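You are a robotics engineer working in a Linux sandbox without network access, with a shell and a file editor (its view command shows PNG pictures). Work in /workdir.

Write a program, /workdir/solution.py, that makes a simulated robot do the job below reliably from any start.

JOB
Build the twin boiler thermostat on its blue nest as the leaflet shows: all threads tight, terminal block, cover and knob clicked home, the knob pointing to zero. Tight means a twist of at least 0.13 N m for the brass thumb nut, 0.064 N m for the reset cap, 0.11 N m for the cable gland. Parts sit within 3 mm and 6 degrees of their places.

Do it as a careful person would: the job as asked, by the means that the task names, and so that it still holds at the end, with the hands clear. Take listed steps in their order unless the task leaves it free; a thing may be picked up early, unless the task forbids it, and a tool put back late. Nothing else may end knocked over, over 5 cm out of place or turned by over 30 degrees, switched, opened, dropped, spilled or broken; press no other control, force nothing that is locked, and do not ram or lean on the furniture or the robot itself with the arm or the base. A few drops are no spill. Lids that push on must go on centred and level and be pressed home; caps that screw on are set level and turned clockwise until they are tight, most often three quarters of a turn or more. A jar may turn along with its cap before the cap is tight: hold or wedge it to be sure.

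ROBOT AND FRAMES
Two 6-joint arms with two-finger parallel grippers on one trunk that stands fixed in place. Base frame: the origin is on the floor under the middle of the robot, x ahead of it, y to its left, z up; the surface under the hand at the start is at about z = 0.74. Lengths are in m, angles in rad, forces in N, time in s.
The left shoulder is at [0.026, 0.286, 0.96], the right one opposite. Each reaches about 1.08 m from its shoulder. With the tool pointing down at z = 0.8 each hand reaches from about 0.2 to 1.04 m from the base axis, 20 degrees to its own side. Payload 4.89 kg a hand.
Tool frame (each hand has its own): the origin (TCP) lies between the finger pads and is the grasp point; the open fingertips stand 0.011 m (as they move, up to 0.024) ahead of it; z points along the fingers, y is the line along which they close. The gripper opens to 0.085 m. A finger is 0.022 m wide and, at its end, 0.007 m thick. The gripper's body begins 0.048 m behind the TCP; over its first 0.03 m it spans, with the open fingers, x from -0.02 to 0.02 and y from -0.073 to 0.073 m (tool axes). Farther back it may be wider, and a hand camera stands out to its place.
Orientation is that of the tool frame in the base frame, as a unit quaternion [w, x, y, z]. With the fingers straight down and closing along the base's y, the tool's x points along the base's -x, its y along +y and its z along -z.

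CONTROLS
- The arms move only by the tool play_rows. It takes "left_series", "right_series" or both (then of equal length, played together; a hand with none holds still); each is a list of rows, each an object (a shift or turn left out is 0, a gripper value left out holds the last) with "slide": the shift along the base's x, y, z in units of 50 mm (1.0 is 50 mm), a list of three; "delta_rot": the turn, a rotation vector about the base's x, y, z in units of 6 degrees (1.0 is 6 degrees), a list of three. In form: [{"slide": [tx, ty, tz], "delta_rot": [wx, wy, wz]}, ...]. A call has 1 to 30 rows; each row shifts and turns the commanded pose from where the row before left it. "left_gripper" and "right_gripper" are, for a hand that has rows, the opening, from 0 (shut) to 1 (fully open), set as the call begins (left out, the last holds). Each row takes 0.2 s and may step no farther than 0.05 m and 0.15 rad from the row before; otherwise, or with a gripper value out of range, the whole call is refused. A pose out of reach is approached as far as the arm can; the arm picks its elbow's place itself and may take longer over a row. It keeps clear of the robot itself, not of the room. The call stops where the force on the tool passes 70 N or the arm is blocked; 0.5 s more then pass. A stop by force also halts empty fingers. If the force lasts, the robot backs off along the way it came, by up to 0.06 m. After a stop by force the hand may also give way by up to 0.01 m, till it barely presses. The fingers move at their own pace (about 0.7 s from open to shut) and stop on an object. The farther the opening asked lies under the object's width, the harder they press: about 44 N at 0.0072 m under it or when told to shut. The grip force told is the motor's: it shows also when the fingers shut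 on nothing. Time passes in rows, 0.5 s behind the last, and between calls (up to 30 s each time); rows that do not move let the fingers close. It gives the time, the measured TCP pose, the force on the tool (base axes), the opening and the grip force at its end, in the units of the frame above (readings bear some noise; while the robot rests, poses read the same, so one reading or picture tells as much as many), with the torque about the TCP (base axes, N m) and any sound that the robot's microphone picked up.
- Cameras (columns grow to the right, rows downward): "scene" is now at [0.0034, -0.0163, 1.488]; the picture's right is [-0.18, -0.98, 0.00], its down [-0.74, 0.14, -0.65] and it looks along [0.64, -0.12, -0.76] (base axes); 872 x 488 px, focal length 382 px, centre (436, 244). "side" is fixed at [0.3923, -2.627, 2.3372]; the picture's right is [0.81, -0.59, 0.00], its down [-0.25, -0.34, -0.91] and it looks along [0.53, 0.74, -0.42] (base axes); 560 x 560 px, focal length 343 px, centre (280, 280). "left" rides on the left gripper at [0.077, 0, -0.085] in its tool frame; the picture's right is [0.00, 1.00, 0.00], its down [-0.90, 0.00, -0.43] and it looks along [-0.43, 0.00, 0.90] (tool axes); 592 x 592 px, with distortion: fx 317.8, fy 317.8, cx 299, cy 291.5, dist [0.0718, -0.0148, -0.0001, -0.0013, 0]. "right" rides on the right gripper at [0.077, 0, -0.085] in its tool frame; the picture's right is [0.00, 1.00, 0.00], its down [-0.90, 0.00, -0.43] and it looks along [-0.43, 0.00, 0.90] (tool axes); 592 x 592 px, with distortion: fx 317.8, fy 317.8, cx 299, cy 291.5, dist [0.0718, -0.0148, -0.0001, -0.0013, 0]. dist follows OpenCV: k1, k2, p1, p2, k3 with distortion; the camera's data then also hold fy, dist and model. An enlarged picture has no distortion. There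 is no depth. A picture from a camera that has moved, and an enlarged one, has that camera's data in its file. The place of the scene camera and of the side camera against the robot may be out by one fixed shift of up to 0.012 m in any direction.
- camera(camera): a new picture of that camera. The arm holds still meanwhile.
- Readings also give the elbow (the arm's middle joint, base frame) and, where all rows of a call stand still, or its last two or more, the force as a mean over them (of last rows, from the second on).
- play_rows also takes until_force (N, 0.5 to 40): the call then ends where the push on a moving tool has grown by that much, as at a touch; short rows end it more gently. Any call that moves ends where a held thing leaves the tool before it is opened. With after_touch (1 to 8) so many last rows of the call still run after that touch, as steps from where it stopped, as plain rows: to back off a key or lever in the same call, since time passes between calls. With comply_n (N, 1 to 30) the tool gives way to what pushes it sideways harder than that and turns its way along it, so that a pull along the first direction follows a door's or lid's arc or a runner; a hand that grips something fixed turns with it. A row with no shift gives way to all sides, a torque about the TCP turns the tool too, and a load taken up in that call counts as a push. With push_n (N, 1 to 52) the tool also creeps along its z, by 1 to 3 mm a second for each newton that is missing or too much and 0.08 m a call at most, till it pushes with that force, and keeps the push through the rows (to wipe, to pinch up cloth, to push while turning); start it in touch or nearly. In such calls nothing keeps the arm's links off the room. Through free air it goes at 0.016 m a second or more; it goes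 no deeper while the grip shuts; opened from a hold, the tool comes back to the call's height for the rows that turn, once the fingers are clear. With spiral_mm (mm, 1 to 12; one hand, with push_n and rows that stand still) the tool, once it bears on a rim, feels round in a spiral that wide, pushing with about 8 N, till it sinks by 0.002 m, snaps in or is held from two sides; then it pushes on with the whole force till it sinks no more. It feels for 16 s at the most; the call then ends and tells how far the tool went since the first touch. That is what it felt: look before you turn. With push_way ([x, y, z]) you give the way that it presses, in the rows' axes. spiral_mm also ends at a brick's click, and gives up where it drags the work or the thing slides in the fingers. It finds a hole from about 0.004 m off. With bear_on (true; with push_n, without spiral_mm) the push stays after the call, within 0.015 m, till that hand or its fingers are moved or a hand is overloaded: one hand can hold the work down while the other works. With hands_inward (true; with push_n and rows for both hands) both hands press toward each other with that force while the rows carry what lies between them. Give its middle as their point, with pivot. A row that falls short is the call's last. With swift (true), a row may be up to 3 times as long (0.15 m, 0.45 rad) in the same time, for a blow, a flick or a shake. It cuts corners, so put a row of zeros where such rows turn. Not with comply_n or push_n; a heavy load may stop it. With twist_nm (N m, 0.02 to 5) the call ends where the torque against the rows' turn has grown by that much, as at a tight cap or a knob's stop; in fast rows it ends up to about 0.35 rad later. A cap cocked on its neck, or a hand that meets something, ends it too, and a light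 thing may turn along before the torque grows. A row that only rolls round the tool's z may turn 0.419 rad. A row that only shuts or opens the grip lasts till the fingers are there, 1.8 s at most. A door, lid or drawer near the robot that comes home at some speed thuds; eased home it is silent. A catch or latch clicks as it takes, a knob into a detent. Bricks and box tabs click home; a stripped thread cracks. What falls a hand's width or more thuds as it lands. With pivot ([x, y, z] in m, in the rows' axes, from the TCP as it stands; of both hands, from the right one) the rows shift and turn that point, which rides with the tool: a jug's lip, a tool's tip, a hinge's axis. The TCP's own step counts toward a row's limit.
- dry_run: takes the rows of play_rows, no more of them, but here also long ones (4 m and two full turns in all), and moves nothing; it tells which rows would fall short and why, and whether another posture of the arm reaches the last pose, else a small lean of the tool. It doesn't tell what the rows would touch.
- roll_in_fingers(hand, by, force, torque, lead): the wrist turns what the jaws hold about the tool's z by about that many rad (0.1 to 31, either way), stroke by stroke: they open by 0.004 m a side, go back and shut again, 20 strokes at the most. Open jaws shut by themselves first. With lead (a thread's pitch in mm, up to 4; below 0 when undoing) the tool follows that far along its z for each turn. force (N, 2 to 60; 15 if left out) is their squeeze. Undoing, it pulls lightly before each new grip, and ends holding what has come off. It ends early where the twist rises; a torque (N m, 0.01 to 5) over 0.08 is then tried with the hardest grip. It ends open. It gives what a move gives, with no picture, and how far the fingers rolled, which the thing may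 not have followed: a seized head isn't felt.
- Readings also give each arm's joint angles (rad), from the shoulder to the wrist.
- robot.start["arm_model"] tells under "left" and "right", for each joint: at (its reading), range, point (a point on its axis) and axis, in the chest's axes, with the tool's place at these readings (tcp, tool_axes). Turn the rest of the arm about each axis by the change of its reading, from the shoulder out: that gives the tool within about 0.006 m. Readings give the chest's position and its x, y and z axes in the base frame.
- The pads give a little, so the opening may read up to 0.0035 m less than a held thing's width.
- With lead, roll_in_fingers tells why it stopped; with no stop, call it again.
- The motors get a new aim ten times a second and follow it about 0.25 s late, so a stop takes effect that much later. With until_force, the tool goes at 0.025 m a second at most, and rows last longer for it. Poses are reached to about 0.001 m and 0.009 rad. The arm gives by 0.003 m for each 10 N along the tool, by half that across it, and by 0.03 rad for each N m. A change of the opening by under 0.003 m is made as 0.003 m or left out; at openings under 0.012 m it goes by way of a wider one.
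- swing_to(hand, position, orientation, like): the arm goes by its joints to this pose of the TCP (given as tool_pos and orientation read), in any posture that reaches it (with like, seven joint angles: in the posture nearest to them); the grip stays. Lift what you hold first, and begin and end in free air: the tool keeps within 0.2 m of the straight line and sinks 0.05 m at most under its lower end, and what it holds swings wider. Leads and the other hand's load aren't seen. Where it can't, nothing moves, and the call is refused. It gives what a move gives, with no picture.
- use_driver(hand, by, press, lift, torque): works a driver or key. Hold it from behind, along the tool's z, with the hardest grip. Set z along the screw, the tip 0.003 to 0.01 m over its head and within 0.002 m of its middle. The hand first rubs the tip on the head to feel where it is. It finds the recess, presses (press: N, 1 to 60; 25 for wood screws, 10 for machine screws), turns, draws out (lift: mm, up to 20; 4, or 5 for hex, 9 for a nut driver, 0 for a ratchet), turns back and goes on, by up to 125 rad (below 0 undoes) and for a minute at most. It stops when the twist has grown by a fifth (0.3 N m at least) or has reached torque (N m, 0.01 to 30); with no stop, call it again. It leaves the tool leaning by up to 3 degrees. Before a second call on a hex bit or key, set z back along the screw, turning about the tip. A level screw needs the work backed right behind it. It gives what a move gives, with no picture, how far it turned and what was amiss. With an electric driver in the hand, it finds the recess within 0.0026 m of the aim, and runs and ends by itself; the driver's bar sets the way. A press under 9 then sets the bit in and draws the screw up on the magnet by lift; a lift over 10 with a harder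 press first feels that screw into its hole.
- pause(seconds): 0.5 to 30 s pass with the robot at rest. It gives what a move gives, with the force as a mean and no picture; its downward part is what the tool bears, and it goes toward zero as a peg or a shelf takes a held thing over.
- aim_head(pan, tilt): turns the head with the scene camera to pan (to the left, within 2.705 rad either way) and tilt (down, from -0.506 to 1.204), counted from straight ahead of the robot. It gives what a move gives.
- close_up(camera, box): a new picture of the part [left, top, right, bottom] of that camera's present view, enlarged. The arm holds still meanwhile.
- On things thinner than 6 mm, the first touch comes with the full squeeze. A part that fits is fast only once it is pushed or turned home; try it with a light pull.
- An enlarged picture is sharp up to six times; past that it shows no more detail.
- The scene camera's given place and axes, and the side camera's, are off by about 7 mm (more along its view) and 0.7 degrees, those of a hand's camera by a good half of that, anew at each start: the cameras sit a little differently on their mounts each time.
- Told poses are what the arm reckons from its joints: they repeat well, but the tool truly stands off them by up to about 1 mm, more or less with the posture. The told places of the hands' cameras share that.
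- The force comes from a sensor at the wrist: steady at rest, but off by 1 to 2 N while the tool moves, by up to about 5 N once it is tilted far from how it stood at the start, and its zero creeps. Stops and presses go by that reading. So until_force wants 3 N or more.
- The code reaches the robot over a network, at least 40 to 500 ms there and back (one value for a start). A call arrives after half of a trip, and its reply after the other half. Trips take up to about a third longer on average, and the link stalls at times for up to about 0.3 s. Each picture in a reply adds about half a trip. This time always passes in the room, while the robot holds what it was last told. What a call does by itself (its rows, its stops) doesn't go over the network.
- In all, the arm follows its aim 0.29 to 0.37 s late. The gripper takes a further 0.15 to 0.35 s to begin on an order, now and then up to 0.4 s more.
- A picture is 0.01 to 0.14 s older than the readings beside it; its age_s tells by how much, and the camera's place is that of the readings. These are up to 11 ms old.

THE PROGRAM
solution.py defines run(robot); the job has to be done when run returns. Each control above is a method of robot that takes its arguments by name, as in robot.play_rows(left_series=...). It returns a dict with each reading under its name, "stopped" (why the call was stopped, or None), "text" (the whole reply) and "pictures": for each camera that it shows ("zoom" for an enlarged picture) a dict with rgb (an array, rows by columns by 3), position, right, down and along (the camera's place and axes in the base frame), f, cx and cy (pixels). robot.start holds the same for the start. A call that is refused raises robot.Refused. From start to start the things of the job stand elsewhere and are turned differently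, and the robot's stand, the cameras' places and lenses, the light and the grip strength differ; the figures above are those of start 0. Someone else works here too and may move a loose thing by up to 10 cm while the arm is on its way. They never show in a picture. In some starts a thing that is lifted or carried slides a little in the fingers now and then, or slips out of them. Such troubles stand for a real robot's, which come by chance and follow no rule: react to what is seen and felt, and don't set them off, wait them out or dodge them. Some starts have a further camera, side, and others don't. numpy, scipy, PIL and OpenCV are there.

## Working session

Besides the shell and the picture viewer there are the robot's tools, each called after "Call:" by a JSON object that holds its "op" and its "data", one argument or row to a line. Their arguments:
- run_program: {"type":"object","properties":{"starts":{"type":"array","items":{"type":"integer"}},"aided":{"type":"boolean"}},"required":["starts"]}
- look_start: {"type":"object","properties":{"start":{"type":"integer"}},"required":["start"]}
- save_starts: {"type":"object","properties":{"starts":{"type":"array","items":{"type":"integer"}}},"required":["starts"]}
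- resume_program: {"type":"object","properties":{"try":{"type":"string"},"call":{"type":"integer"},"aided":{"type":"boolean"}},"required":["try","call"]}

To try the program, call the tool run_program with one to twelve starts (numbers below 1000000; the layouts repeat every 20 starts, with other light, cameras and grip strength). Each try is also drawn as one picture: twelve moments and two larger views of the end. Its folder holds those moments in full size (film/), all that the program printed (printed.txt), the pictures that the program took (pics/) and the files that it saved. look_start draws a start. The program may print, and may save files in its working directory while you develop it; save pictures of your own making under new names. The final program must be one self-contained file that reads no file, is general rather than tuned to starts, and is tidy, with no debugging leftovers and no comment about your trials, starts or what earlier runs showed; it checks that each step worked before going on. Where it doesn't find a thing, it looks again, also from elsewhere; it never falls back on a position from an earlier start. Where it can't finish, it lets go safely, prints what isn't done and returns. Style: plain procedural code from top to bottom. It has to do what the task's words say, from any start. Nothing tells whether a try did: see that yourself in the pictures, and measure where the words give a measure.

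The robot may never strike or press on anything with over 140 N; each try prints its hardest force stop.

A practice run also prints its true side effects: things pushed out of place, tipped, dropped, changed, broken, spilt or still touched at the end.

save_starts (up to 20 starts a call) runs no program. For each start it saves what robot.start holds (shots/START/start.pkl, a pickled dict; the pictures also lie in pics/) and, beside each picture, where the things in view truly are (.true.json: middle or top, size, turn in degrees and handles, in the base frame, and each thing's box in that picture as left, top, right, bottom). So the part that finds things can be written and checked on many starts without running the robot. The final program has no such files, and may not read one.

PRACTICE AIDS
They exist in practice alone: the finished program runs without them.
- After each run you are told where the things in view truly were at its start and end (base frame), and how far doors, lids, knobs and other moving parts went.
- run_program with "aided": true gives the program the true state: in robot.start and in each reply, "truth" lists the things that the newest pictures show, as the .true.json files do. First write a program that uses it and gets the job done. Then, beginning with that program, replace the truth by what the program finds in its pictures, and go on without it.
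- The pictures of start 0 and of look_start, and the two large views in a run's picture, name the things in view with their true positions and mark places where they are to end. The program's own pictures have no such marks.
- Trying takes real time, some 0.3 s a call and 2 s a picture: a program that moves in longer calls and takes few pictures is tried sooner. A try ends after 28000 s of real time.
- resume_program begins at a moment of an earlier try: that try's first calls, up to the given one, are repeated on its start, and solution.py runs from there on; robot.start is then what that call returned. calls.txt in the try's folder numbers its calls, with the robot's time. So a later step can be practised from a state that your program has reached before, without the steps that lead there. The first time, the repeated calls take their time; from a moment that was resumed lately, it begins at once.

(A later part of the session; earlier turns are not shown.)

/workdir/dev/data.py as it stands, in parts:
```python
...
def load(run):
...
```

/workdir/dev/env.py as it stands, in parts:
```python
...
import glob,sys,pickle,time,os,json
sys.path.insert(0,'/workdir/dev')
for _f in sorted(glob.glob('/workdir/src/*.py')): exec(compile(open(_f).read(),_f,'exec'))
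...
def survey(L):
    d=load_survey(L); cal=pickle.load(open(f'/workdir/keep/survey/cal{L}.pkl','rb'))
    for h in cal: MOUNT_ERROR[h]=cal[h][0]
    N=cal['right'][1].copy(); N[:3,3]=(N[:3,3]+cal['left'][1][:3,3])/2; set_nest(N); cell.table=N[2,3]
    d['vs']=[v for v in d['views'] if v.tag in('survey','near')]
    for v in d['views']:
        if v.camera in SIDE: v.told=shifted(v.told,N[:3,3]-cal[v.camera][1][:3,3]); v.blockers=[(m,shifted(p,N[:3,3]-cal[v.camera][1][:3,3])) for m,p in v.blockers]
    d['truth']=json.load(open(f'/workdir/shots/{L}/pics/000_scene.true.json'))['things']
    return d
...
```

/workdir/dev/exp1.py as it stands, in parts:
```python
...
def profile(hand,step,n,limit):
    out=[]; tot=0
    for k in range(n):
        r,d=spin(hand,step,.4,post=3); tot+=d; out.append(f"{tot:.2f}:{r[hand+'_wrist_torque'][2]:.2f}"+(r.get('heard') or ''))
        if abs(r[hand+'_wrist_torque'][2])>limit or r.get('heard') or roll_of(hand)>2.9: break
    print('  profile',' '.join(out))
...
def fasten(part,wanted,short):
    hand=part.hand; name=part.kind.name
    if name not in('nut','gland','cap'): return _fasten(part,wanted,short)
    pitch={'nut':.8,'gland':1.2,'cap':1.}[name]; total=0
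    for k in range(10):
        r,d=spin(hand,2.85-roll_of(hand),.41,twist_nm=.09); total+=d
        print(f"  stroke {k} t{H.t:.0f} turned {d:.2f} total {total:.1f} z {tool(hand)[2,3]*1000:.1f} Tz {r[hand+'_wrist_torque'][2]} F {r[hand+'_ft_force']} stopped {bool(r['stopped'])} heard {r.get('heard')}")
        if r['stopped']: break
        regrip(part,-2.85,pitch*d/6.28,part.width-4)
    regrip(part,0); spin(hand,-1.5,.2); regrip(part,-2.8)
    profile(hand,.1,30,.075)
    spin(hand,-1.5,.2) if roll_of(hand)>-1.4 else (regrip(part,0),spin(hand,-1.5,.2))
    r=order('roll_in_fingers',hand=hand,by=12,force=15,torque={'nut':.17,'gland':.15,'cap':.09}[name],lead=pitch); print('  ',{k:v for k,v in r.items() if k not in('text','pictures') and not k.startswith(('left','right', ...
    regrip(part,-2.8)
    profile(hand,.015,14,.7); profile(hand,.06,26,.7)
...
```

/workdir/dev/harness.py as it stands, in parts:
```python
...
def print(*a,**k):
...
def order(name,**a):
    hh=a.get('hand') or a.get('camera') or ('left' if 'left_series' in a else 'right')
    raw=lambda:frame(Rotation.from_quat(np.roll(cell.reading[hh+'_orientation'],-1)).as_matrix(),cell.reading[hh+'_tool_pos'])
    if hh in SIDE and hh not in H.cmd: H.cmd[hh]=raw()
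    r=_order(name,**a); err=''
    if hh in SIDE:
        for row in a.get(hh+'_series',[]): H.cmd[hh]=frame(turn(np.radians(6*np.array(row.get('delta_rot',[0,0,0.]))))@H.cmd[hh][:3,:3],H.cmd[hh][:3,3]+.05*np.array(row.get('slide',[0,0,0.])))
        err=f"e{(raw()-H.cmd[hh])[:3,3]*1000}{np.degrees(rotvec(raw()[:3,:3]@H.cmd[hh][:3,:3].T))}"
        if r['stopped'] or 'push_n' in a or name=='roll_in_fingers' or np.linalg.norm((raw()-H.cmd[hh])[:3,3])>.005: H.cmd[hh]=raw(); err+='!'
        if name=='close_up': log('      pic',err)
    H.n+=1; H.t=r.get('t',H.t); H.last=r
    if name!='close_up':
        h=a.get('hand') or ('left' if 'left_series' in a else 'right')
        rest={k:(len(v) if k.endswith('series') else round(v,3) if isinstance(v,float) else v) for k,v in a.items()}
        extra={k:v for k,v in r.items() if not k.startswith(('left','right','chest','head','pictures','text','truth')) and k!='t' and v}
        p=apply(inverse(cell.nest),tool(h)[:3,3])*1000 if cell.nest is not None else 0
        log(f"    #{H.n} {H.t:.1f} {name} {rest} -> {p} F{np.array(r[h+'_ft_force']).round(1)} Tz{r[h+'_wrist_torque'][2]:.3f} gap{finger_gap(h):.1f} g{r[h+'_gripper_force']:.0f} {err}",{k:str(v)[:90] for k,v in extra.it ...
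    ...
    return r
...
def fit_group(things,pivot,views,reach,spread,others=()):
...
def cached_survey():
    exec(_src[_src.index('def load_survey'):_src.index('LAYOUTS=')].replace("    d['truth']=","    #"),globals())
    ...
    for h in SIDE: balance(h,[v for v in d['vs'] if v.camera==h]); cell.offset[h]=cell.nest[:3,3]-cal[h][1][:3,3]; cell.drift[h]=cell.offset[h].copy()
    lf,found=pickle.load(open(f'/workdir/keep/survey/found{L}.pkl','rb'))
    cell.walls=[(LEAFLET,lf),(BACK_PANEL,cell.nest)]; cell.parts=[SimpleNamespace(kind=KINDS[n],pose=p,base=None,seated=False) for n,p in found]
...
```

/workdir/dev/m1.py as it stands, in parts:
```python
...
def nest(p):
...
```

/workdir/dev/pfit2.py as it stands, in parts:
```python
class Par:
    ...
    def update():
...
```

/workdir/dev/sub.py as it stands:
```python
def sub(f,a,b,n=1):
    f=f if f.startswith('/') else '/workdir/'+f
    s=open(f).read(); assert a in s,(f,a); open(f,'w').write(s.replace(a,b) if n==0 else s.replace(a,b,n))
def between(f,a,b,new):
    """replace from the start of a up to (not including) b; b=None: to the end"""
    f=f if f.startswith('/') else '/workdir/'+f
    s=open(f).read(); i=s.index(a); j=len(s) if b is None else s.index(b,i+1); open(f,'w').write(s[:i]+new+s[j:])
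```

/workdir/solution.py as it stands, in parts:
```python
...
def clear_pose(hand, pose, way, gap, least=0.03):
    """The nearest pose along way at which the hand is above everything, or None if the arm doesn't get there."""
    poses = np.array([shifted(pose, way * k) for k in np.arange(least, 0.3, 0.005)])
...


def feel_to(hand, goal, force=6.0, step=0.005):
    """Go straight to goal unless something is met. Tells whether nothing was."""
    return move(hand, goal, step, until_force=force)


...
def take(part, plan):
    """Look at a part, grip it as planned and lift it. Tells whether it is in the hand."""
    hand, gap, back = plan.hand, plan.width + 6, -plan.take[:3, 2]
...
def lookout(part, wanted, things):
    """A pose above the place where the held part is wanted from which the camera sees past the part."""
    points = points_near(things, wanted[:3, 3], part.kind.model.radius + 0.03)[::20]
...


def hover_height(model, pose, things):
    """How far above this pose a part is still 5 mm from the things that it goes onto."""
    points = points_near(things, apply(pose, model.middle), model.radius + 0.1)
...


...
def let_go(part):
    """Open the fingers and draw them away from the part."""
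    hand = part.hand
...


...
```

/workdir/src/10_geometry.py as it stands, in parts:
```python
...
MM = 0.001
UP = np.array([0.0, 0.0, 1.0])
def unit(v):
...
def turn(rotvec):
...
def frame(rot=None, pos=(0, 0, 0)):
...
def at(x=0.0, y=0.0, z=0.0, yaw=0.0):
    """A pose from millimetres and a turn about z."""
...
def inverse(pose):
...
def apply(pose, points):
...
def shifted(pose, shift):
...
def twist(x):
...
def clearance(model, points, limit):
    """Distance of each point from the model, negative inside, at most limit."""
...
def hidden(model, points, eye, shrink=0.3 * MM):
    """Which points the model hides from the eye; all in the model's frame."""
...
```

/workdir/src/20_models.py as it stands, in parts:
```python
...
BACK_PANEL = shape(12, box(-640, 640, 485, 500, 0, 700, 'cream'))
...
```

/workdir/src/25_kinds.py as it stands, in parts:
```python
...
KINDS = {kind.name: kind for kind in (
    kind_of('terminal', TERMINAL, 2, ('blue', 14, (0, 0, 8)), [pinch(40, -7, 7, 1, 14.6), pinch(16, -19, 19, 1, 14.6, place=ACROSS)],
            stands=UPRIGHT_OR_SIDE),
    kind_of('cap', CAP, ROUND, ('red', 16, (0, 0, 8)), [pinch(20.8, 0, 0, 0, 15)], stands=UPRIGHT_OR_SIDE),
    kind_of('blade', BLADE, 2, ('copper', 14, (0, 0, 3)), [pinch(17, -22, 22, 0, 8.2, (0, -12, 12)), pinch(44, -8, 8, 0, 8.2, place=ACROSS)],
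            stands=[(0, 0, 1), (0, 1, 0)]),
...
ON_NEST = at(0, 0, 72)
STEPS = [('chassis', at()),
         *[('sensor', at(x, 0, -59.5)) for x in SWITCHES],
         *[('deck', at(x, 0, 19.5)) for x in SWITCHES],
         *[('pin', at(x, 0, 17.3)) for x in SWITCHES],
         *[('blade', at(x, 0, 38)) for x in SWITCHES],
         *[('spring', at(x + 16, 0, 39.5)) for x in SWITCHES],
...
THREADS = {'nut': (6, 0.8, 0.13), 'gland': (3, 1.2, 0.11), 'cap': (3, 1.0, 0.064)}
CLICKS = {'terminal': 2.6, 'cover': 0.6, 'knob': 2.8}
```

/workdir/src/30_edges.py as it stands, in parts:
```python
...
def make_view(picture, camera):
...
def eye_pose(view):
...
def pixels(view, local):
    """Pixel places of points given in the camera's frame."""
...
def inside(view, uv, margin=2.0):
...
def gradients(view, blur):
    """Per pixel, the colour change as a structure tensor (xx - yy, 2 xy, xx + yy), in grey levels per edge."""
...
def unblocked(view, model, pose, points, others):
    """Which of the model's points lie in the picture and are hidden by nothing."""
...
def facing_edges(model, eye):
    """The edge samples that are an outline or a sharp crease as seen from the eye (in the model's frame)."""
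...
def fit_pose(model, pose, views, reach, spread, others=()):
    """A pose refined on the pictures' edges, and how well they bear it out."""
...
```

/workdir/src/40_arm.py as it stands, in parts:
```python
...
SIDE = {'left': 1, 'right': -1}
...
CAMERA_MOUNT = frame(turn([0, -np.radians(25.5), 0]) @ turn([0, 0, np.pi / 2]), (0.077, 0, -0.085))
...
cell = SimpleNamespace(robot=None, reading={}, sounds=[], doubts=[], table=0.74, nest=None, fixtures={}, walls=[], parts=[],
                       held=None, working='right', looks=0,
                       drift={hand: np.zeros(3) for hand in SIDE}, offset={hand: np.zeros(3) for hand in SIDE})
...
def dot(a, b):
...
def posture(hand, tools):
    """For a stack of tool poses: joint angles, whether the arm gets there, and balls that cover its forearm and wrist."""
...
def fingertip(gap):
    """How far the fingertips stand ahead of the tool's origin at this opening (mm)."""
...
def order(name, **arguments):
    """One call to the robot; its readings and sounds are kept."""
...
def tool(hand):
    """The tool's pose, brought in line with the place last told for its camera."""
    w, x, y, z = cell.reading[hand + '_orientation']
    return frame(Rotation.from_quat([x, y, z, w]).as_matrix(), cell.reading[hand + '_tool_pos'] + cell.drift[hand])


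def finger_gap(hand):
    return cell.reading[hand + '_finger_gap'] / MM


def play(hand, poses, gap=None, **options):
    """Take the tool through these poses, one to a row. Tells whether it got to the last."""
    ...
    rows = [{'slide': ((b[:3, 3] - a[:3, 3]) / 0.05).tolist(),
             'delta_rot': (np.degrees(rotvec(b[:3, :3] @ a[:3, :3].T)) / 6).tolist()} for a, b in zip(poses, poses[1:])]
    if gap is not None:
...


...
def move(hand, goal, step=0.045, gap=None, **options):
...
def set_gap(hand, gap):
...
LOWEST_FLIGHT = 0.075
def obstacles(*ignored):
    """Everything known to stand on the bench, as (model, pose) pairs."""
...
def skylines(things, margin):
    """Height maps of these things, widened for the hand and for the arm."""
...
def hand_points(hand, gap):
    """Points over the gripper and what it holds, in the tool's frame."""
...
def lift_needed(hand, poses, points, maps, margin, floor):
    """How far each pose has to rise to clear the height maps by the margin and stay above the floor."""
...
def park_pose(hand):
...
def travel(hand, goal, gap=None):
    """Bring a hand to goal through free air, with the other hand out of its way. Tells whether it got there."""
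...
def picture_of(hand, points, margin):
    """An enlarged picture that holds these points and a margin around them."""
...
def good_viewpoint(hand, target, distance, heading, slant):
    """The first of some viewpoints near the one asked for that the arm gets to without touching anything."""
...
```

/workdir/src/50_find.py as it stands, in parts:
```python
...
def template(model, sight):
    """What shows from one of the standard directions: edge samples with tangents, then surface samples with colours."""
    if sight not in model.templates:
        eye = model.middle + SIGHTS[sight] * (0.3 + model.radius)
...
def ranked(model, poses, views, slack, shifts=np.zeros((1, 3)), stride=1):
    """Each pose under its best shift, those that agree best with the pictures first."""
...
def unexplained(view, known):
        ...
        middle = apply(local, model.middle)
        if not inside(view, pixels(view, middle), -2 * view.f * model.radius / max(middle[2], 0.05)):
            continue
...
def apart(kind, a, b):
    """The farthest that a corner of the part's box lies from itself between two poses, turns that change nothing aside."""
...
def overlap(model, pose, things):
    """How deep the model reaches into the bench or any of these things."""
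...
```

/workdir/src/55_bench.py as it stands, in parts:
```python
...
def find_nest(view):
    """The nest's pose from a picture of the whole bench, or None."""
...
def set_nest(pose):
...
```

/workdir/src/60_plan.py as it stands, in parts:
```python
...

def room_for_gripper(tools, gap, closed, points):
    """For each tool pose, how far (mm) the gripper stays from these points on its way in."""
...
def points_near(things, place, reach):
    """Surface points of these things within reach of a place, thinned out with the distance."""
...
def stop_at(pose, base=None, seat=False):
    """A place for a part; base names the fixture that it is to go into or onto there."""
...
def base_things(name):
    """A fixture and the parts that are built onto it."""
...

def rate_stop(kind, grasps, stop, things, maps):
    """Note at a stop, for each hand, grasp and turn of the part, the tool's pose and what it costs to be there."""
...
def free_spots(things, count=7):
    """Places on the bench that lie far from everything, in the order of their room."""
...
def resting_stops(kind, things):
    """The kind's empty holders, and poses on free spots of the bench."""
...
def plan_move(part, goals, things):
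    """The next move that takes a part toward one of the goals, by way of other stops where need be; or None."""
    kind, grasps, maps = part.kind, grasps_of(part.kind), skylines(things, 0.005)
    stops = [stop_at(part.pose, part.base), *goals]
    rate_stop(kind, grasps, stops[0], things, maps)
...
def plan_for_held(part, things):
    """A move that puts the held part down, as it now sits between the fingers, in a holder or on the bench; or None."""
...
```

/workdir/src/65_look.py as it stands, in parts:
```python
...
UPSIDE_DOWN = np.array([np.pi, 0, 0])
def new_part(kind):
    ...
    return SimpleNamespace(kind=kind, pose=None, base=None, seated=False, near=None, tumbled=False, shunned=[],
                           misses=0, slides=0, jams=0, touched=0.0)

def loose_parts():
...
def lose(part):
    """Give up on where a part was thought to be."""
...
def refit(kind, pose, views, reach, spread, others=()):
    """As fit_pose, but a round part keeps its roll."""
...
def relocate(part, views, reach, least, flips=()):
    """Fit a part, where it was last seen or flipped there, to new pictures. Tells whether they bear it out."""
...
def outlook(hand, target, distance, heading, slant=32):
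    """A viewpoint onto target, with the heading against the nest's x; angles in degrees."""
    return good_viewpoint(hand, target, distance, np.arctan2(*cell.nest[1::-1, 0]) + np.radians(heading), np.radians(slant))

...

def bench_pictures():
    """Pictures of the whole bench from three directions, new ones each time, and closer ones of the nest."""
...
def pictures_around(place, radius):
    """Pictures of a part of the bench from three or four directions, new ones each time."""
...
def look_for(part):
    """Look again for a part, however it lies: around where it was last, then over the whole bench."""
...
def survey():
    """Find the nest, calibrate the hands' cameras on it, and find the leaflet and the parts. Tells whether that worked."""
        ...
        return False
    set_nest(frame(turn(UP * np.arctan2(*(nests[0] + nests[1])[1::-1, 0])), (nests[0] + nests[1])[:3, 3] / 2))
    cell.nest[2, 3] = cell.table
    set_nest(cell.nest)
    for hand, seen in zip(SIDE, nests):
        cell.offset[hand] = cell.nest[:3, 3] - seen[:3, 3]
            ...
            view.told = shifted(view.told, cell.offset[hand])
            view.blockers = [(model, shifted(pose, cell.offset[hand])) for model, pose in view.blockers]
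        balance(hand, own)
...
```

```bash
cd /workdir; export OMP_NUM_THREADS=1 OPENBLAS_NUM_THREADS=1
python3 - <<'EOF'
import sys; sys.path.insert(0,'/workdir/dev')
from sub import *
between('src/65_look.py',"    set_nest(frame(turn(UP * np.arctan2(*(nests","    for hand, seen","""    mean = (nests[0] + nests[1]) / 2
    set_nest(frame(turn(UP * np.arctan2(mean[1, 0], mean[0, 0])), (*mean[:2, 3], cell.table)))
""")
sub('src/65_look.py',"""    return good_viewpoint(hand, target, distance, np.arctan2(*cell.nest[1::-1, 0]) + np.radians(heading), np.radians(slant))""",
"""    heading = np.arctan2(cell.nest[1, 0], cell.nest[0, 0]) + np.radians(heading)
    return good_viewpoint(hand, target, distance, heading, np.radians(slant))""")
EOF
cat > src/70_handle.py <<'EOF'


# ---------------------------------------------------------------- taking a part


def part_picture(hand, kind, pose, margin=6 * MM):
    return picture_of(hand, apply(pose, kind.model.corners), margin)


def picture_in_hand(part):
    """A picture of the held part, as taken in the frame of the tool."""
    view = part_picture(part.hand, part.kind, tool(part.hand) @ part.in_hand)
    return SimpleNamespace(**{**vars(view), 'told': CAMERA_MOUNT, 'blockers': [(view.blockers[0][0], np.eye(4))]})


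def traced(part, view):
    """The held part's model with the edges that this picture shows on it in place of its own, or the model if they are few."""
    model, local = part.kind.model, inverse(eye_pose(view)) @ part.in_hand
    eye, tensor = inverse(local)[:3, 3], gradients(view, 1.5)
    samples = np.concatenate([model.skin[dot(model.normals, eye - model.skin) > 0], model.points[facing_edges(model, eye)]])
    samples = apply(local, samples[unblocked(view, model, part.in_hand, samples, [])])
    if len(samples) < 20:
        return model
    strength = np.sqrt(tensor[..., 2])
    rows, columns = np.nonzero(strength > 10)
    slope = np.arctan2(tensor[rows, columns, 1], tensor[rows, columns, 0]) / 2
    uv, normals = np.column_stack([columns, rows]), np.column_stack([np.cos(slope), np.sin(slope)])
    beside = [strength[tuple(np.clip(np.round(uv + side * normals), 0, len(strength) - 1).astype(int).T[::-1])] for side in (-1, 1)]
    distance, nearest = cKDTree(pixels(view, samples)).query(uv)
    depth = samples[nearest, 2:]
    points = apply(inverse(local), np.column_stack([(uv - view.centre) / view.f, np.ones(len(uv))]) * depth)
    keep = np.flatnonzero((strength[rows, columns] >= np.maximum(*beside)) & (distance * depth[:, 0] / view.f < 0.7 * model.step)
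                          & (np.abs(apply(part.in_hand, points)[:, 1]) < (part.width / 2 - 1) * MM))
    keep = keep[::len(keep) // 600 + 1]
    if len(keep) < 60:
        return model
    return SimpleNamespace(**{
        **vars(model), 'points': points[keep], 'tangents': np.cross(UP, normals[keep] @ np.eye(2, 3)) @ local[:3, :3],
        'faces': np.tile(unit(eye - points[keep])[:, None], (1, 2, 1)), 'sharp': np.ones(len(keep), bool),
        'weights': np.full(len(keep), 0.5), 'radii': 0 * model.radii, 'templates': {}})


def holding(part):
    return -4 < finger_gap(part.hand) - part.width < 1.5


def look_in_hand(part):
    """Measure how far the held part has slid between the fingers since the last look; None if it isn't there."""
    if not holding(part):
        return None
    view, pads = picture_in_hand(part), at(z=fingertip(part.width) - 3)
    pitches = np.arange(-12, 13) * np.clip(1.5 * MM / part.kind.model.radius, 0.02, 0.06)
    poses = [pads @ frame(turn([0, pitch, 0])) @ inverse(pads) @ part.in_hand for pitch in pitches]
    shifts = np.array([(x, 0, z) for x in range(-12, 13) for z in range(-8, 15)]) * MM
    slid, slid_score = fit_pose(part.trace, ranked(part.trace, poses, [view], MM, shifts)[0], [view], 2 * MM,
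                                [0.004, 0.0005, 0.004, 0.005, 0.1, 0.01])
    pose, score = fit_pose(part.trace, part.in_hand, [view], 0.7 * MM, [0.001, 0.0005, 0.0005, 0.005, 0.02, 0.01])
    if slid_score > score + 0.04:
        pose, score = slid, slid_score
    if score < 0.33:
        return None
    slide = apart(part.kind, pose, part.in_hand)
    if slide > 0.6 * MM:
        part.in_hand = pose
        part.trace = traced(part, view)
    return slide


def clear_pose(hand, pose, way, gap, least=0.03):
    """The nearest pose along way at which the hand is above everything, or None if the arm doesn't get there."""
    poses = np.array([shifted(pose, way * k) for k in np.arange(least, 0.3, 0.005)])
    lifts = lift_needed(hand, poses, hand_points(hand, gap), skylines(obstacles(), 0.02), 0.02, cell.table + LOWEST_FLIGHT)
    good = np.flatnonzero((lifts == 0) & posture(hand, poses)[1])
    return poses[good[0]] if len(good) else None


def feel_to(hand, goal, force=6.0, step=0.005):
    """Go straight to goal unless something is met. Tells whether nothing was."""
    return move(hand, goal, step, until_force=force)


def withdraw(hand, way, distance, first=0.0):
    """Back a hand away, slowly at first unless a longer first step is given."""
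    start = tool(hand)
    steps = np.concatenate([[0.003, 0.008, 0.017], np.arange(0.03, distance, 0.02), [distance]])
    return play(hand, [shifted(start, way * k) for k in steps[(steps >= first) & (steps <= distance)]])


def close_in(part, plan, grip, views):
    """Bring the open fingers around a part, with a last look on the way, and close them. Tells whether they hold it."""
    hand, back, before = plan.hand, -plan.take[:3, 2], part.pose
    if not move(hand, shifted(before @ grip, back * 0.05), 0.025) or not feel_to(hand, shifted(before @ grip, back * 0.015)):
        return False
    last = part_picture(hand, part.kind, part.pose)
    if not relocate(part, [last], 1.4 * MM, 0.33) or not relocate(part, [*views, last], 1.4 * MM, 0.33):
        return False
    if not feel_to(hand, part.pose @ grip, step=0.004):
        return False
    set_gap(hand, 0)
    return holding(part)


def take(part, plan):
    """Look at a part, grip it as planned and lift it. Tells whether it is in the hand."""
    kind, hand, gap, back = part.kind, plan.hand, plan.width + 6, -plan.take[:3, 2]
    grip, planned, part.hand, part.width = inverse(part.pose) @ plan.take, part.pose, hand, plan.width
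    entry = clear_pose(hand, plan.take, back, gap, 0.06)
    if entry is None or not travel(hand, entry, gap):
        part.shunned.append((hand, plan.take))
        return False
    views = [part_picture(hand, kind, part.pose, 10 * MM)]
    flips = [*kind.flips[1:] * (not kind.round), *[UPSIDE_DOWN] * part.tumbled]
    if not relocate(part, views, 3 * MM, 0.35 if part.misses else 0.52, [flip for flip in flips if flip.any()]):
        lose(part)
        return False
    if apart(kind, planned, part.pose) > 3 * MM:
        return False
    if not close_in(part, plan, grip, views):
        set_gap(hand, gap)
        withdraw(hand, back, max((entry - tool(hand))[:3, 3] @ back, 0.02))
        part.shunned.append((hand, plan.take))
        lose(part)
        return False
    cell.held, part.in_hand = part, inverse(tool(hand)) @ part.pose
    part.base, part.shunned, part.misses, part.touched = None, [], 0, cell.reading['t']
    view = picture_in_hand(part)
    part.in_hand, _ = refit(kind, part.in_hand, [view], 2.5 * MM, [0.0005, 0.002, 0.0002, 0.01, 0.01, 0.05])
    part.trace = traced(part, view)
    return withdraw(hand, plan.way, 0.07 if plan.way[2] > 0.99 else 0.12)


# ---------------------------------------------------------------- making a part fast

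ROLL_LIMIT = 2.85


def wrist_roll(hand):
    return posture(hand, tool(hand)[None])[0][0, 5]


def wrist_twist(hand):
    """The torque against a clockwise turn about the tool's z."""
    return -tool(hand)[:3, 2] @ cell.reading[hand + '_wrist_torque']


def spin(hand, by, rest=0, **options):
    """Roll the tool about its z, then let it rest for so many rows. Gives the turns that it made."""
    start, before, count = tool(hand), wrist_roll(hand), int(abs(by) / 0.41) + 1
    play(hand, [start @ at(yaw=by * min(k + 1, count) / count) for k in range(count + rest)], **options)
    return (wrist_roll(hand) - before) / (2 * np.pi)


def regrip(part, roll, place):
    """Open the fingers, roll them round the part and grip it again with the tool at place. Gives the twist while open."""
    hand = part.hand
    set_gap(hand, part.width + 5.5)
    spin(hand, roll - wrist_roll(hand))
    idle = wrist_twist(hand)
    play(hand, [frame(tool(hand)[:3, :3], place)] * 3, part.width - 8)
    return idle


def tighten(part, place, least):
    """Turn the part on in small steps until the twist is well over least, unless it turns freely. Gives the highest twist."""
    idle, highest = regrip(part, min(wrist_roll(part.hand), 1.0), place), 0.0
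    for step in range(26):
        spin(part.hand, 0.06, rest=2)
        highest = max(highest, wrist_twist(part.hand) - idle)
        if highest > least + 0.045 or step > 7 and highest < 0.05:
            break
    return highest


def screw_down(part):
    """Turn the held part down its thread, stroke by stroke, and tighten it. If that fails, take it off again and say so."""
    hand, (turns, pitch, least) = part.hand, THREADS[part.kind.name]
    start, turned = tool(hand)[:3, 3], 0.0
    for _ in range(2 * turns + 2):
        turned += spin(hand, ROLL_LIMIT - wrist_roll(hand), twist_nm=0.09)
        place = start - min(turned, turns) * pitch * MM * UP
        if cell.reading['stopped'] or turned > turns:
            highest = tighten(part, place - 1.5 * MM * UP * (part.kind.name == 'nut'), least)
            if highest > 0.6 * least and turned > 0.6 * turns:
                highest = highest if highest > 1.1 * least else tighten(part, place - 2.5 * MM * UP, least)
                cell.doubts += [f'a {part.kind.name} took a twist of only {highest:.3f} N m'] * int(highest < least)
                return True
            if highest > least:
                break
        regrip(part, -ROLL_LIMIT, place)
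        if not holding(part):
            return False
    order('roll_in_fingers', hand=hand, by=-min(2 * np.pi * (turned + 1), 31), force=40, lead=-pitch)
    set_gap(hand, 0)
    return False


def clicked():
    return any('snap' in sound or 'click' in sound for sound in cell.sounds)


def press_on(part, place):
    """Press on top of a part that is not held, with the fingers shut."""
    hand, top = part.hand, part.pose[2, 3] + (71.2 * MM if part.kind.name == 'cover' else part.kind.model.high[2])
    touch = frame(tool(hand)[:3, :3], (*place[:2], top + fingertip(0) * MM))
    if travel(hand, shifted(touch, 0.03 * UP), 0) and not feel_to(hand, shifted(touch, -0.004 * UP), step=0.004):
        play(hand, [tool(hand)] * 12, push_n=50)
    withdraw(hand, UP, 0.07, 0.03)


# ---------------------------------------------------------------- putting a part down


def base_picture(hand, part, wanted):
    """A picture of what lies around the place where a part is wanted."""
    reach = 0.8 * min(part.kind.model.radius + 0.04, 0.1)
    corners = reach * np.array(list(product((-1, 1), (-1, 1), (0,)))) @ cell.nest[:3, :3].T
    return picture_of(hand, apply(wanted, part.kind.model.middle) + corners, 0.01)


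def lookout(part, wanted, things):
    """A pose above the place where the held part is wanted from which the camera sees past the part."""
    points = points_near(things, wanted[:3, 3], part.kind.model.radius + 0.03)[::20]
    for side in (0, 0.05, -0.05, 0.09, -0.09, 0.13, -0.13, 0):
        pose = clear_pose(part.hand, wanted @ inverse(part.in_hand) @ frame(pos=(0, side, 0)), UP, part.width)
        if pose is not None:
            back = inverse(pose @ part.in_hand)
            if not len(points) or hidden(part.kind.model, apply(back, points), apply(back @ pose, CAMERA_MOUNT[:3, 3])).mean() < 0.3:
                break
    return pose


def hover_height(model, pose, things):
    """How far above this pose a part is still 5 mm from the things that it goes onto."""
    points = points_near(things, apply(pose, model.middle), model.radius + 0.1)
    for height in np.arange(0.1, 0.008, -0.001):
        if clearance(model, apply(inverse(shifted(pose, height * UP)), points), 6 * MM).min(initial=1) < 5 * MM:
            return height + MM
    return 0.008


def bring(part, plan):
    """Carry the held part to just above its place and line it up. Gives the pose that it is to have there, or None."""
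    hand, wanted, things = part.hand, plan.wanted, base_things(plan.target.base)
    pose = lookout(part, wanted, things)
    if pose is None or not travel(hand, pose):
        return None
    views, height = [], hover_height(part.kind.model, wanted, things)
    for closer in (True, False):
        slide = look_in_hand(part)
        if slide is None:
            return None
        if slide > 1.5 * MM and plan.target.seat and part.slides < 2:
            part.slides += 1
            return None
        if things:
            views.append(base_picture(hand, part, wanted))
            motion, _ = fit_group(things, frame(pos=plan.wanted[:3, 3]), views, 2.5 * MM, [0.002, 0.002, 0.0001, 0.0005, 0.0005, 0.01])
            wanted = motion @ plan.wanted
        goal = shifted(wanted @ inverse(part.in_hand), height * UP)
        if closer and not (travel(hand, shifted(goal, 0.015 * UP)) and feel_to(hand, goal)):
            return None
    return wanted if move(hand, goal) else None


def height_over(part, wanted):
    return (tool(part.hand)[2, 3] - (wanted @ inverse(part.in_hand))[2, 3]) / MM


def insert(part, wanted, plan):
    """Let the held part down into its place, feeling for the way in if it catches. Tells whether it went in."""
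    hand, name = part.hand, part.kind.name if plan.target.seat else None
    proud = THREADS[name][0] * THREADS[name][1] if name in THREADS else CLICKS.get(name, 0)
    feel_to(hand, shifted(wanted @ inverse(part.in_hand), -0.007 * UP), 8 if plan.target.base else 4, 0.0035)
    if not plan.target.base or not holding(part):
        return holding(part) and height_over(part, wanted) < 6
    if height_over(part, wanted) > proud + (1.3 if name in ('bezel', 'gland') else 2.2) or part.jams:
        play(hand, [tool(hand)] * 3, push_n=10, spiral_mm=4)
    return holding(part) and height_over(part, wanted) < proud + 2.5


def let_go(part):
    """Open the fingers and draw them away from the part."""
    hand, pressing = part.hand, abs(cell.reading[part.hand + '_ft_force'][2]) > 6
    part.pose, cell.held = tool(hand) @ part.in_hand, None
    set_gap(hand, part.width + 6)
    withdraw(hand, -tool(hand)[:3, 2], 0.07, 0.03 if pressing else 0)


def stayed(part, wanted):
    """Look whether a part that was let go lies where it was wanted; if not, it counts as lost."""
    for again in (False, True):
        part.pose = wanted
        views = pictures_around(apply(wanted, part.kind.model.middle), max(part.kind.model.radius, 0.05)) if again \
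            else [part_picture(part.hand, part.kind, wanted, 10 * MM)]
        if relocate(part, views, 3 * MM, 0.33 if again else 0.45) and apart(part.kind, part.pose, wanted) < (3 + again) * MM:
            return True
    part.tumbled = True
    lose(part)
    return False


def put(part, plan):
    """Set the held part down as planned, make it fast if this is its seat, and look whether it stayed there."""
    hand, name = part.hand, part.kind.name if plan.target.seat else None
    for _ in range(2):
        wanted, cell.sounds = bring(part, plan), []
        if wanted is None:
            return False
        if insert(part, wanted, plan):
            break
        part.jams += 1
        withdraw(hand, UP, 0.03 + max(part.kind.model.high[2], 0.01))
    else:
        return False
    if name in THREADS and not screw_down(part):
        part.jams += 1
        withdraw(hand, UP, 0.05)
        return False
    if name in CLICKS:
        play(hand, [tool(hand)] * 10, push_n=35)
    let_go(part)
    part.base = plan.target.base
    if name in CLICKS and not clicked():
        press_on(part, apply(wanted, [-12 * MM * (name == 'cover'), 0, 0]))
    if not stayed(part, wanted):
        return False
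    if name in CLICKS and not clicked():
        part.jams += 1
        if part.jams < 3:
            return False
        cell.doubts.append(f'the {name} was not heard to click')
    if plan.target.seat:
        part.pose, part.seated = plan.wanted, True
    return True


def set_aside(part):
    """Free the hand of a part that could not be put where it was wanted, or note that it has fallen."""
    hand = part.hand
    set_gap(hand, 0)
    plan = holding(part) and plan_for_held(part, obstacles())
    if plan:
        put(part, plan)
    if cell.held is None:
        return
    if finger_gap(hand) > 2:
        for spot in free_spots(obstacles()):
            goal = frame(tool(hand)[:3, :3], spot)
            above = clear_pose(hand, goal, UP, part.width)
            if above is not None and travel(hand, above):
                feel_to(hand, goal, 5)
                break
    let_go(part)
    part.tumbled = True
    lose(part)
EOF
cat > src/80_job.py <<'EOF'


# ---------------------------------------------------------------- the job


def on_nest(part):
    """Whether a loose part lies on the nest or close up to it."""
    points = apply(inverse(cell.nest) @ part.pose, part.kind.model.cloud)
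    return np.any((np.abs(points[:, 0]) < 0.112) & (np.abs(points[:, 1]) < 0.046))


def move_away(part, place):
    """A move that takes a part into a holder, or else onto the bench away from place; or None."""
    things = obstacles(part)
    stops = [stop for stop in resting_stops(part.kind, things) if np.linalg.norm((stop.pose[:3, 3] - place)[:2]) > 0.14]
    for goals in ([stop for stop in stops if stop.base], [stop for stop in stops if not stop.base]):
        plan = plan_move(part, goals, things) if goals else None
        if plan:
            return plan
    return None


def next_move(parts, seat):
    """The part to move next, and how: first what lies on the nest, then one of these parts, else what hems them in."""
    for other in loose_parts():
        plan = not any(other is part for part in parts[:1]) and on_nest(other) and move_away(other, cell.nest[:3, 3])
        if plan:
            return other, plan
    for part in parts:
        plan = plan_move(part, [stop_at(seat, 'nest', True)], obstacles(part))
        if plan:
            return part, plan
    points = apply(parts[0].pose, parts[0].kind.model.cloud[::5])
    others = [other for other in loose_parts() if other is not parts[0]]
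    gaps = [clearance(other.kind.model, apply(inverse(other.pose), points), 0.07).min() for other in others]
    for i in np.argsort(gaps)[:np.sum(np.array(gaps) < 0.07)]:
        plan = move_away(others[i], points.mean(axis=0))
        if plan:
            return others[i], plan
    return None, None


def build_in(kind, seat):
    """Do one step of the leaflet. Tells whether a part of this kind now sits in that seat."""
    wanted, searches = [part for part in cell.parts if part.kind is kind and not part.seated], 0
    for _ in range(20):
        for part in cell.parts:
            if part.pose is None and part.near is not None:
                look_for(part)
        parts = sorted([part for part in wanted if part.pose is not None], key=lambda part: (part.base is None, -part.touched))
        part, plan = next_move(parts, seat) if parts else (None, None)
        if plan is None:
            searches += 1
            if searches > 3:
                return False
            if parts:
                lose(parts[0])
            look_for((parts or wanted)[0])
        elif take(part, plan) and put(part, plan) and part.seated:
            return True
        if cell.held is not None:
            set_aside(cell.held)
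    return False


def run(robot):
    cell.robot, cell.reading, done = robot, dict(robot.start), 0
    try:
        if not survey():
            print('The nest was not found.')
        while cell.parts and done < len(STEPS) and build_in(KINDS[STEPS[done][0]], cell.nest @ ON_NEST @ STEPS[done][1]):
            done += 1
    except robot.Refused as refusal:
        print('The robot refused a call:', refusal)
        if cell.held is not None:
            set_aside(cell.held)
    travel(cell.working, park_pose(cell.working))
    if done < len(STEPS):
        print('Not done:', ', '.join(name for name, _ in STEPS[done:]))
    for doubt in cell.doubts:
        print('Not sure to be done:', doubt)
    if done == len(STEPS) and not cell.doubts:
        print('The thermostat is built.')
EOF
cat > /tmp/nest.py <<'EOF'
exec(open('/workdir/dev/env.py').read())
for L in range(20):
    s=pickle.load(open(f'/workdir/shots/{L}/start.pkl','rb')); t=time.time()
    N=find_nest(make_view(s['pictures']['scene'],'scene'))
    T=[t for t in json.load(open(f'/workdir/shots/{L}/pics/000_scene.true.json'))['things'] if 'nest' in t['name']]
    print(L,None if N is None else (N[:3,3]*1000).round(0),None if N is None else np.degrees(np.arctan2(N[1,0],N[0,0])).round(1),round(time.time()-t,1), s['left_tool_pos'],s['right_tool_pos'], list(s.keys())[:3] if L==0 else '')
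EOF
python3 /tmp/nest.py
```

```text
0 [ 681. -101.  740.] -90.7 0.8 [0.537, 0.1609, 1.0249] [0.6833, -0.3508, 1.048] ['stopped', 'text', 't']
1 [612. -52. 740.] -89.0 0.4 [0.5518, 0.101, 1.0322] [0.6986, -0.3911, 1.0581] 
2 [661. -53. 740.] -90.1 0.5 [0.5339, 0.1708, 1.0332] [0.6612, -0.3244, 1.0738] 
3 [623. -56. 740.] -90.1 0.4 [0.6236, 0.3195, 1.0484] [0.5124, -0.2276, 1.093] 
4 [732. -48. 740.] -89.7 0.5 [0.61, 0.1295, 1.0519] [0.5224, -0.3162, 1.1146] 
5 [634.  55. 740.] -92.0 0.3 [0.6025, 0.3409, 1.0553] [0.5949, -0.2121, 1.0743] 
6 [638.  52. 740.] -90.7 0.3 [0.6276, 0.4713, 1.096] [0.5579, -0.0502, 1.085] 
7 [625. -49. 740.] -89.9 0.4 [0.5167, 0.2173, 1.1071] [0.5067, -0.2386, 1.096] 
8 [619.  65. 740.] -90.8 0.3 [0.5428, 0.4033, 1.1026] [0.5479, -0.117, 1.0646] 
9 [721. -98. 740.] -89.2 0.5 [0.5383, 0.1563, 1.0942] [0.6445, -0.2985, 1.0444] 
10 [678. -37. 740.] -89.2 0.4 [0.6138, 0.3057, 1.0754] [0.6081, -0.1816, 1.0251] 
11 [725. -53. 740.] -90.9 0.4 [0.6489, 0.3439, 1.1182] [0.6142, -0.2952, 1.0187] 
12 [ 627. -468.  740.] -134.5 0.3 [0.469, -0.0702, 1.0929] [0.4334, -0.6328, 1.0629] 
13 [617.   8. 740.] -92.1 0.4 [0.534, 0.1703, 1.096] [0.685, -0.2857, 1.0164] 
14 [747. -48. 740.] -89.1 0.4 [0.5461, 0.1268, 1.045] [0.6838, -0.3673, 1.0507] 
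15 [778. 114. 740.] -90.1 0.5 [0.5134, 0.3513, 1.0483] [0.622, -0.211, 1.1134] 
16 [778. -98. 740.] -90.4 0.4 [0.5318, 0.1753, 1.1116] [0.5217, -0.2058, 1.0382] 
17 [728. -75. 740.] -90.2 0.8 [0.6682, 0.3453, 1.0181] [0.6121, -0.2515, 1.0367] 
18 [711.  16. 740.] -90.3 0.3 [0.5053, 0.2417, 1.0883] [0.6225, -0.3178, 1.0949] 
19 [716. -16. 740.] -88.9 0.5 [0.5165, 0.311, 1.0838] [0.6895, -0.2497, 1.0315] 
```

```bash
cd /workdir; export OMP_NUM_THREADS=1 OPENBLAS_NUM_THREADS=1
python3 - <<'EOF'
import sys; sys.path.insert(0,'/workdir/dev')
from sub import *
sub('src/50_find.py',"        if not inside(view, pixels(view, middle), -2 *","        if model is BACK_PANEL or not inside(view, pixels(view, middle), -2 *")
sub('src/70_handle.py',"""        part.jams += 1
        if part.jams < 3:
""","""        part.presses += 1
        if part.presses < 2:
""")
sub('src/65_look.py',"jams=0, touched","jams=0, presses=0, touched")
between('src/80_job.py',"def on_nest(","def move_away","")
sub('src/60_plan.py',"def rate_stop(",'''def on_nest(part, height=0.0):
    """Whether a loose part lies on the nest or close up to it, reaching higher than height."""
    points = apply(inverse(cell.nest) @ part.pose, part.kind.model.cloud)
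    return np.any((np.abs(points[:, 0]) < 0.112) & (np.abs(points[:, 1]) < 0.046) & (points[:, 2] > height))


def rate_stop(''')
sub('src/60_plan.py',"stops = [stop_at(part.pose, part.base), *goals]","stops = [stop_at(part.pose, 'nest' if on_nest(part, ON_NEST[2, 3]) else part.base), *goals]")
EOF
cat > dev/mock.py <<'EOF'
"""logic smoke test: kinematic fake robot, vision stubbed, random failures"""
exec(open('/workdir/dev/env.py').read())
import random,collections
L=int(sys.argv[1]); P=float(sys.argv[2]); random.seed(int(sys.argv[3]) if len(sys.argv)>3 else 0)
bad=lambda k=1:random.random()<P*k
class R:
    class Refused(Exception): pass
    def __init__(s):
        s.start=pickle.load(open(f'/workdir/shots/{L}/start.pkl','rb')); s.t=0; s.n=0; s.turned=0
        s.T={h:frame(Rotation.from_quat(np.roll(s.start[h+'_orientation'],-1)).as_matrix(),s.start[h+'_tool_pos']) for h in SIDE}; s.gap={h:.085 for h in SIDE}
    def rep(s,stopped=None,tq=0,**k):
        s.n+=1; r=dict(stopped=stopped,t=s.t,pictures={},**k)
        for h in SIDE: r.update({h+'_tool_pos':s.T[h][:3,3].tolist(),h+'_orientation':np.roll(Rotation.from_matrix(s.T[h][:3,:3]).as_quat(),1).tolist(),h+'_finger_gap':s.gap[h],h+'_ft_force':[0,0,0],h+'_wrist_torque':[0,0,tq]})
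        return r
    def play_rows(s,**a):
        h='left' if 'left_series' in a else 'right'; rows=a[h+'_series']; assert 1<=len(rows)<=30; st=None; s.t+=.7+.2*len(rows); json.dumps(a)
        if h+'_gripper' in a:
            g=a[h+'_gripper']*.085; p=cell.held or s.part
            s.gap[h]=g if p is None or g>p.width*MM else 0 if s.gap[h]==0 or bad(.3) and not cell.held else p.width*MM
        for r in rows:
            d=np.array(r['slide'])*.05; w=np.radians(6*np.array(r['delta_rot'])); roll=np.linalg.norm(np.cross(w,s.T[h][:3,2]))<1e-3 and np.linalg.norm(d)<1e-6
            assert np.linalg.norm(d)<=.05 and np.linalg.norm(w)<=(.419 if roll else .15),(d,w)
            s.T[h]=frame(turn(w)@s.T[h][:3,:3],s.T[h][:3,3]+d)
            if 'twist_nm' in a:
                s.turned+=np.linalg.norm(w)
                if s.turned>THREADS[cell.held.kind.name][0]*6.28 or bad(.02): st='twist'; break
        if cell.held is None: s.turned=0
        if 'until_force' in a and sys._getframe(5).f_code.co_name in('insert','press_on'):
            s.T[h][2,3]+=.007+(.008 if bad(2) else 0); st='force'
        elif 'until_force' in a and bad(.2): st='force'
        if cell.held and 'until_force' not in a and len(rows)>4 and 'twist_nm' not in a and bad(.1): s.gap[h]=0; st='left the tool'; print('   DROP')
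        if 'spiral_mm' in a and bad(5): s.T[h][2,3]-=.008
        return s.rep(st,.2 if s.turned>THREADS.get(cell.held and cell.held.kind.name,(99,))[0]*6.28 or bad(.1) else 0,**({'heard':'snap'} if 'push_n' in a and not bad(4) else {}))
    def roll_in_fingers(s,**a): json.dumps(a); assert abs(a['by'])<=31; print('   undo',a); s.turned=0; return s.rep()
    def close_up(s,camera,box):
        s.t+=.3; E=s.T[camera]@CAMERA_MOUNT; json.dumps(box); assert min(box)>=0 and max(box)<=592
        r=s.rep(); r['pictures']={'zoom':dict(rgb=np.zeros((8,8,3),np.uint8),position=E[:3,3],right=E[:3,0],down=E[:3,1],along=E[:3,2],f=600,cx=4,cy=4)}; return r
robot=R(); robot.part=None
cal=pickle.load(open(f'/workdir/keep/survey/cal{L}.pkl','rb')); lf,found=pickle.load(open(f'/workdir/keep/survey/found{L}.pkl','rb'))
calibrate=lambda h,v:(print('cal',h,len(v)) or cal[h][1],.7); balance=lambda h,v:0; find_leaflet=lambda v:lf
fit_pose_real=fit_pose
def refit(kind,pose,views,*a): return pose,(.2 if bad(.5) else .8)
colour_score=lambda *a:1; traced=lambda p,v:None; views_of=lambda *a:[]
def look_in_hand(p): return None if not holding(p) or bad(.3) else .003 if bad() else 0
_fg=fit_group
def fit_group(things,*a): return _fg(things,*a) if not cell.parts else (np.eye(4),.8)
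def search(kind,views,low,high,known,anyhow=False):
    assert len(views)>=2,len(views)
    for n,p in found:
        if n==kind.name and overlap(kind.model,p,known)<.003 and not any(np.allclose(p[:2,3],q[:2,3],atol=.003) for m,q in known if m is kind.model):
            return SimpleNamespace(pose=p,edges=.7,score=1) if not bad() else None
_take=take
def take(part,plan):
    robot.part=part; r=_take(part,plan); print(f'[{robot.n} t{robot.t:.0f} r{time.time()-t0:.0f}]',part.kind.name,plan.hand,'->',plan.target.base,'ok' if r else 'TAKE FAILED',flush=True); return r
for _n in('set_aside','look_for','press_on','move_away','pictures_around','bench_pictures'):
    def _w(f,n):
        def g(*a): r=f(*a); print('   ',n,a[0].kind.name if a and hasattr(a[0],'kind') else '',len(r) if isinstance(r,list) else ''); return r
        return g
    globals()[_n]=_w(globals()[_n],_n)
t0=time.time(); run(robot)
EOF
(python3 dev/mock.py 3 0 > /tmp/m0.txt 2>&1 &  python3 dev/mock.py 0 0.08 1 > /tmp/m1.txt 2>&1; wait); cat /tmp/m0.txt; cat /tmp/m1.txt
```

```text
Traceback (most recent call last):
  File "/workdir/dev/mock.py", line 60, in <module>
    t0=time.time(); run(robot)
                    ~~~^^^^^^^
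  File "/workdir/src/80_job.py", line 63, in run
    if not survey():
           ~~~~~~^^
TypeError: survey() missing 1 required positional argument: 'L'
Traceback (most recent call last):
  File "/workdir/dev/mock.py", line 60, in <module>
    t0=time.time(); run(robot)
                    ~~~^^^^^^^
  File "/workdir/src/80_job.py", line 63, in run
    if not survey():
           ~~~~~~^^
TypeError: survey() missing 1 required positional argument: 'L'
```

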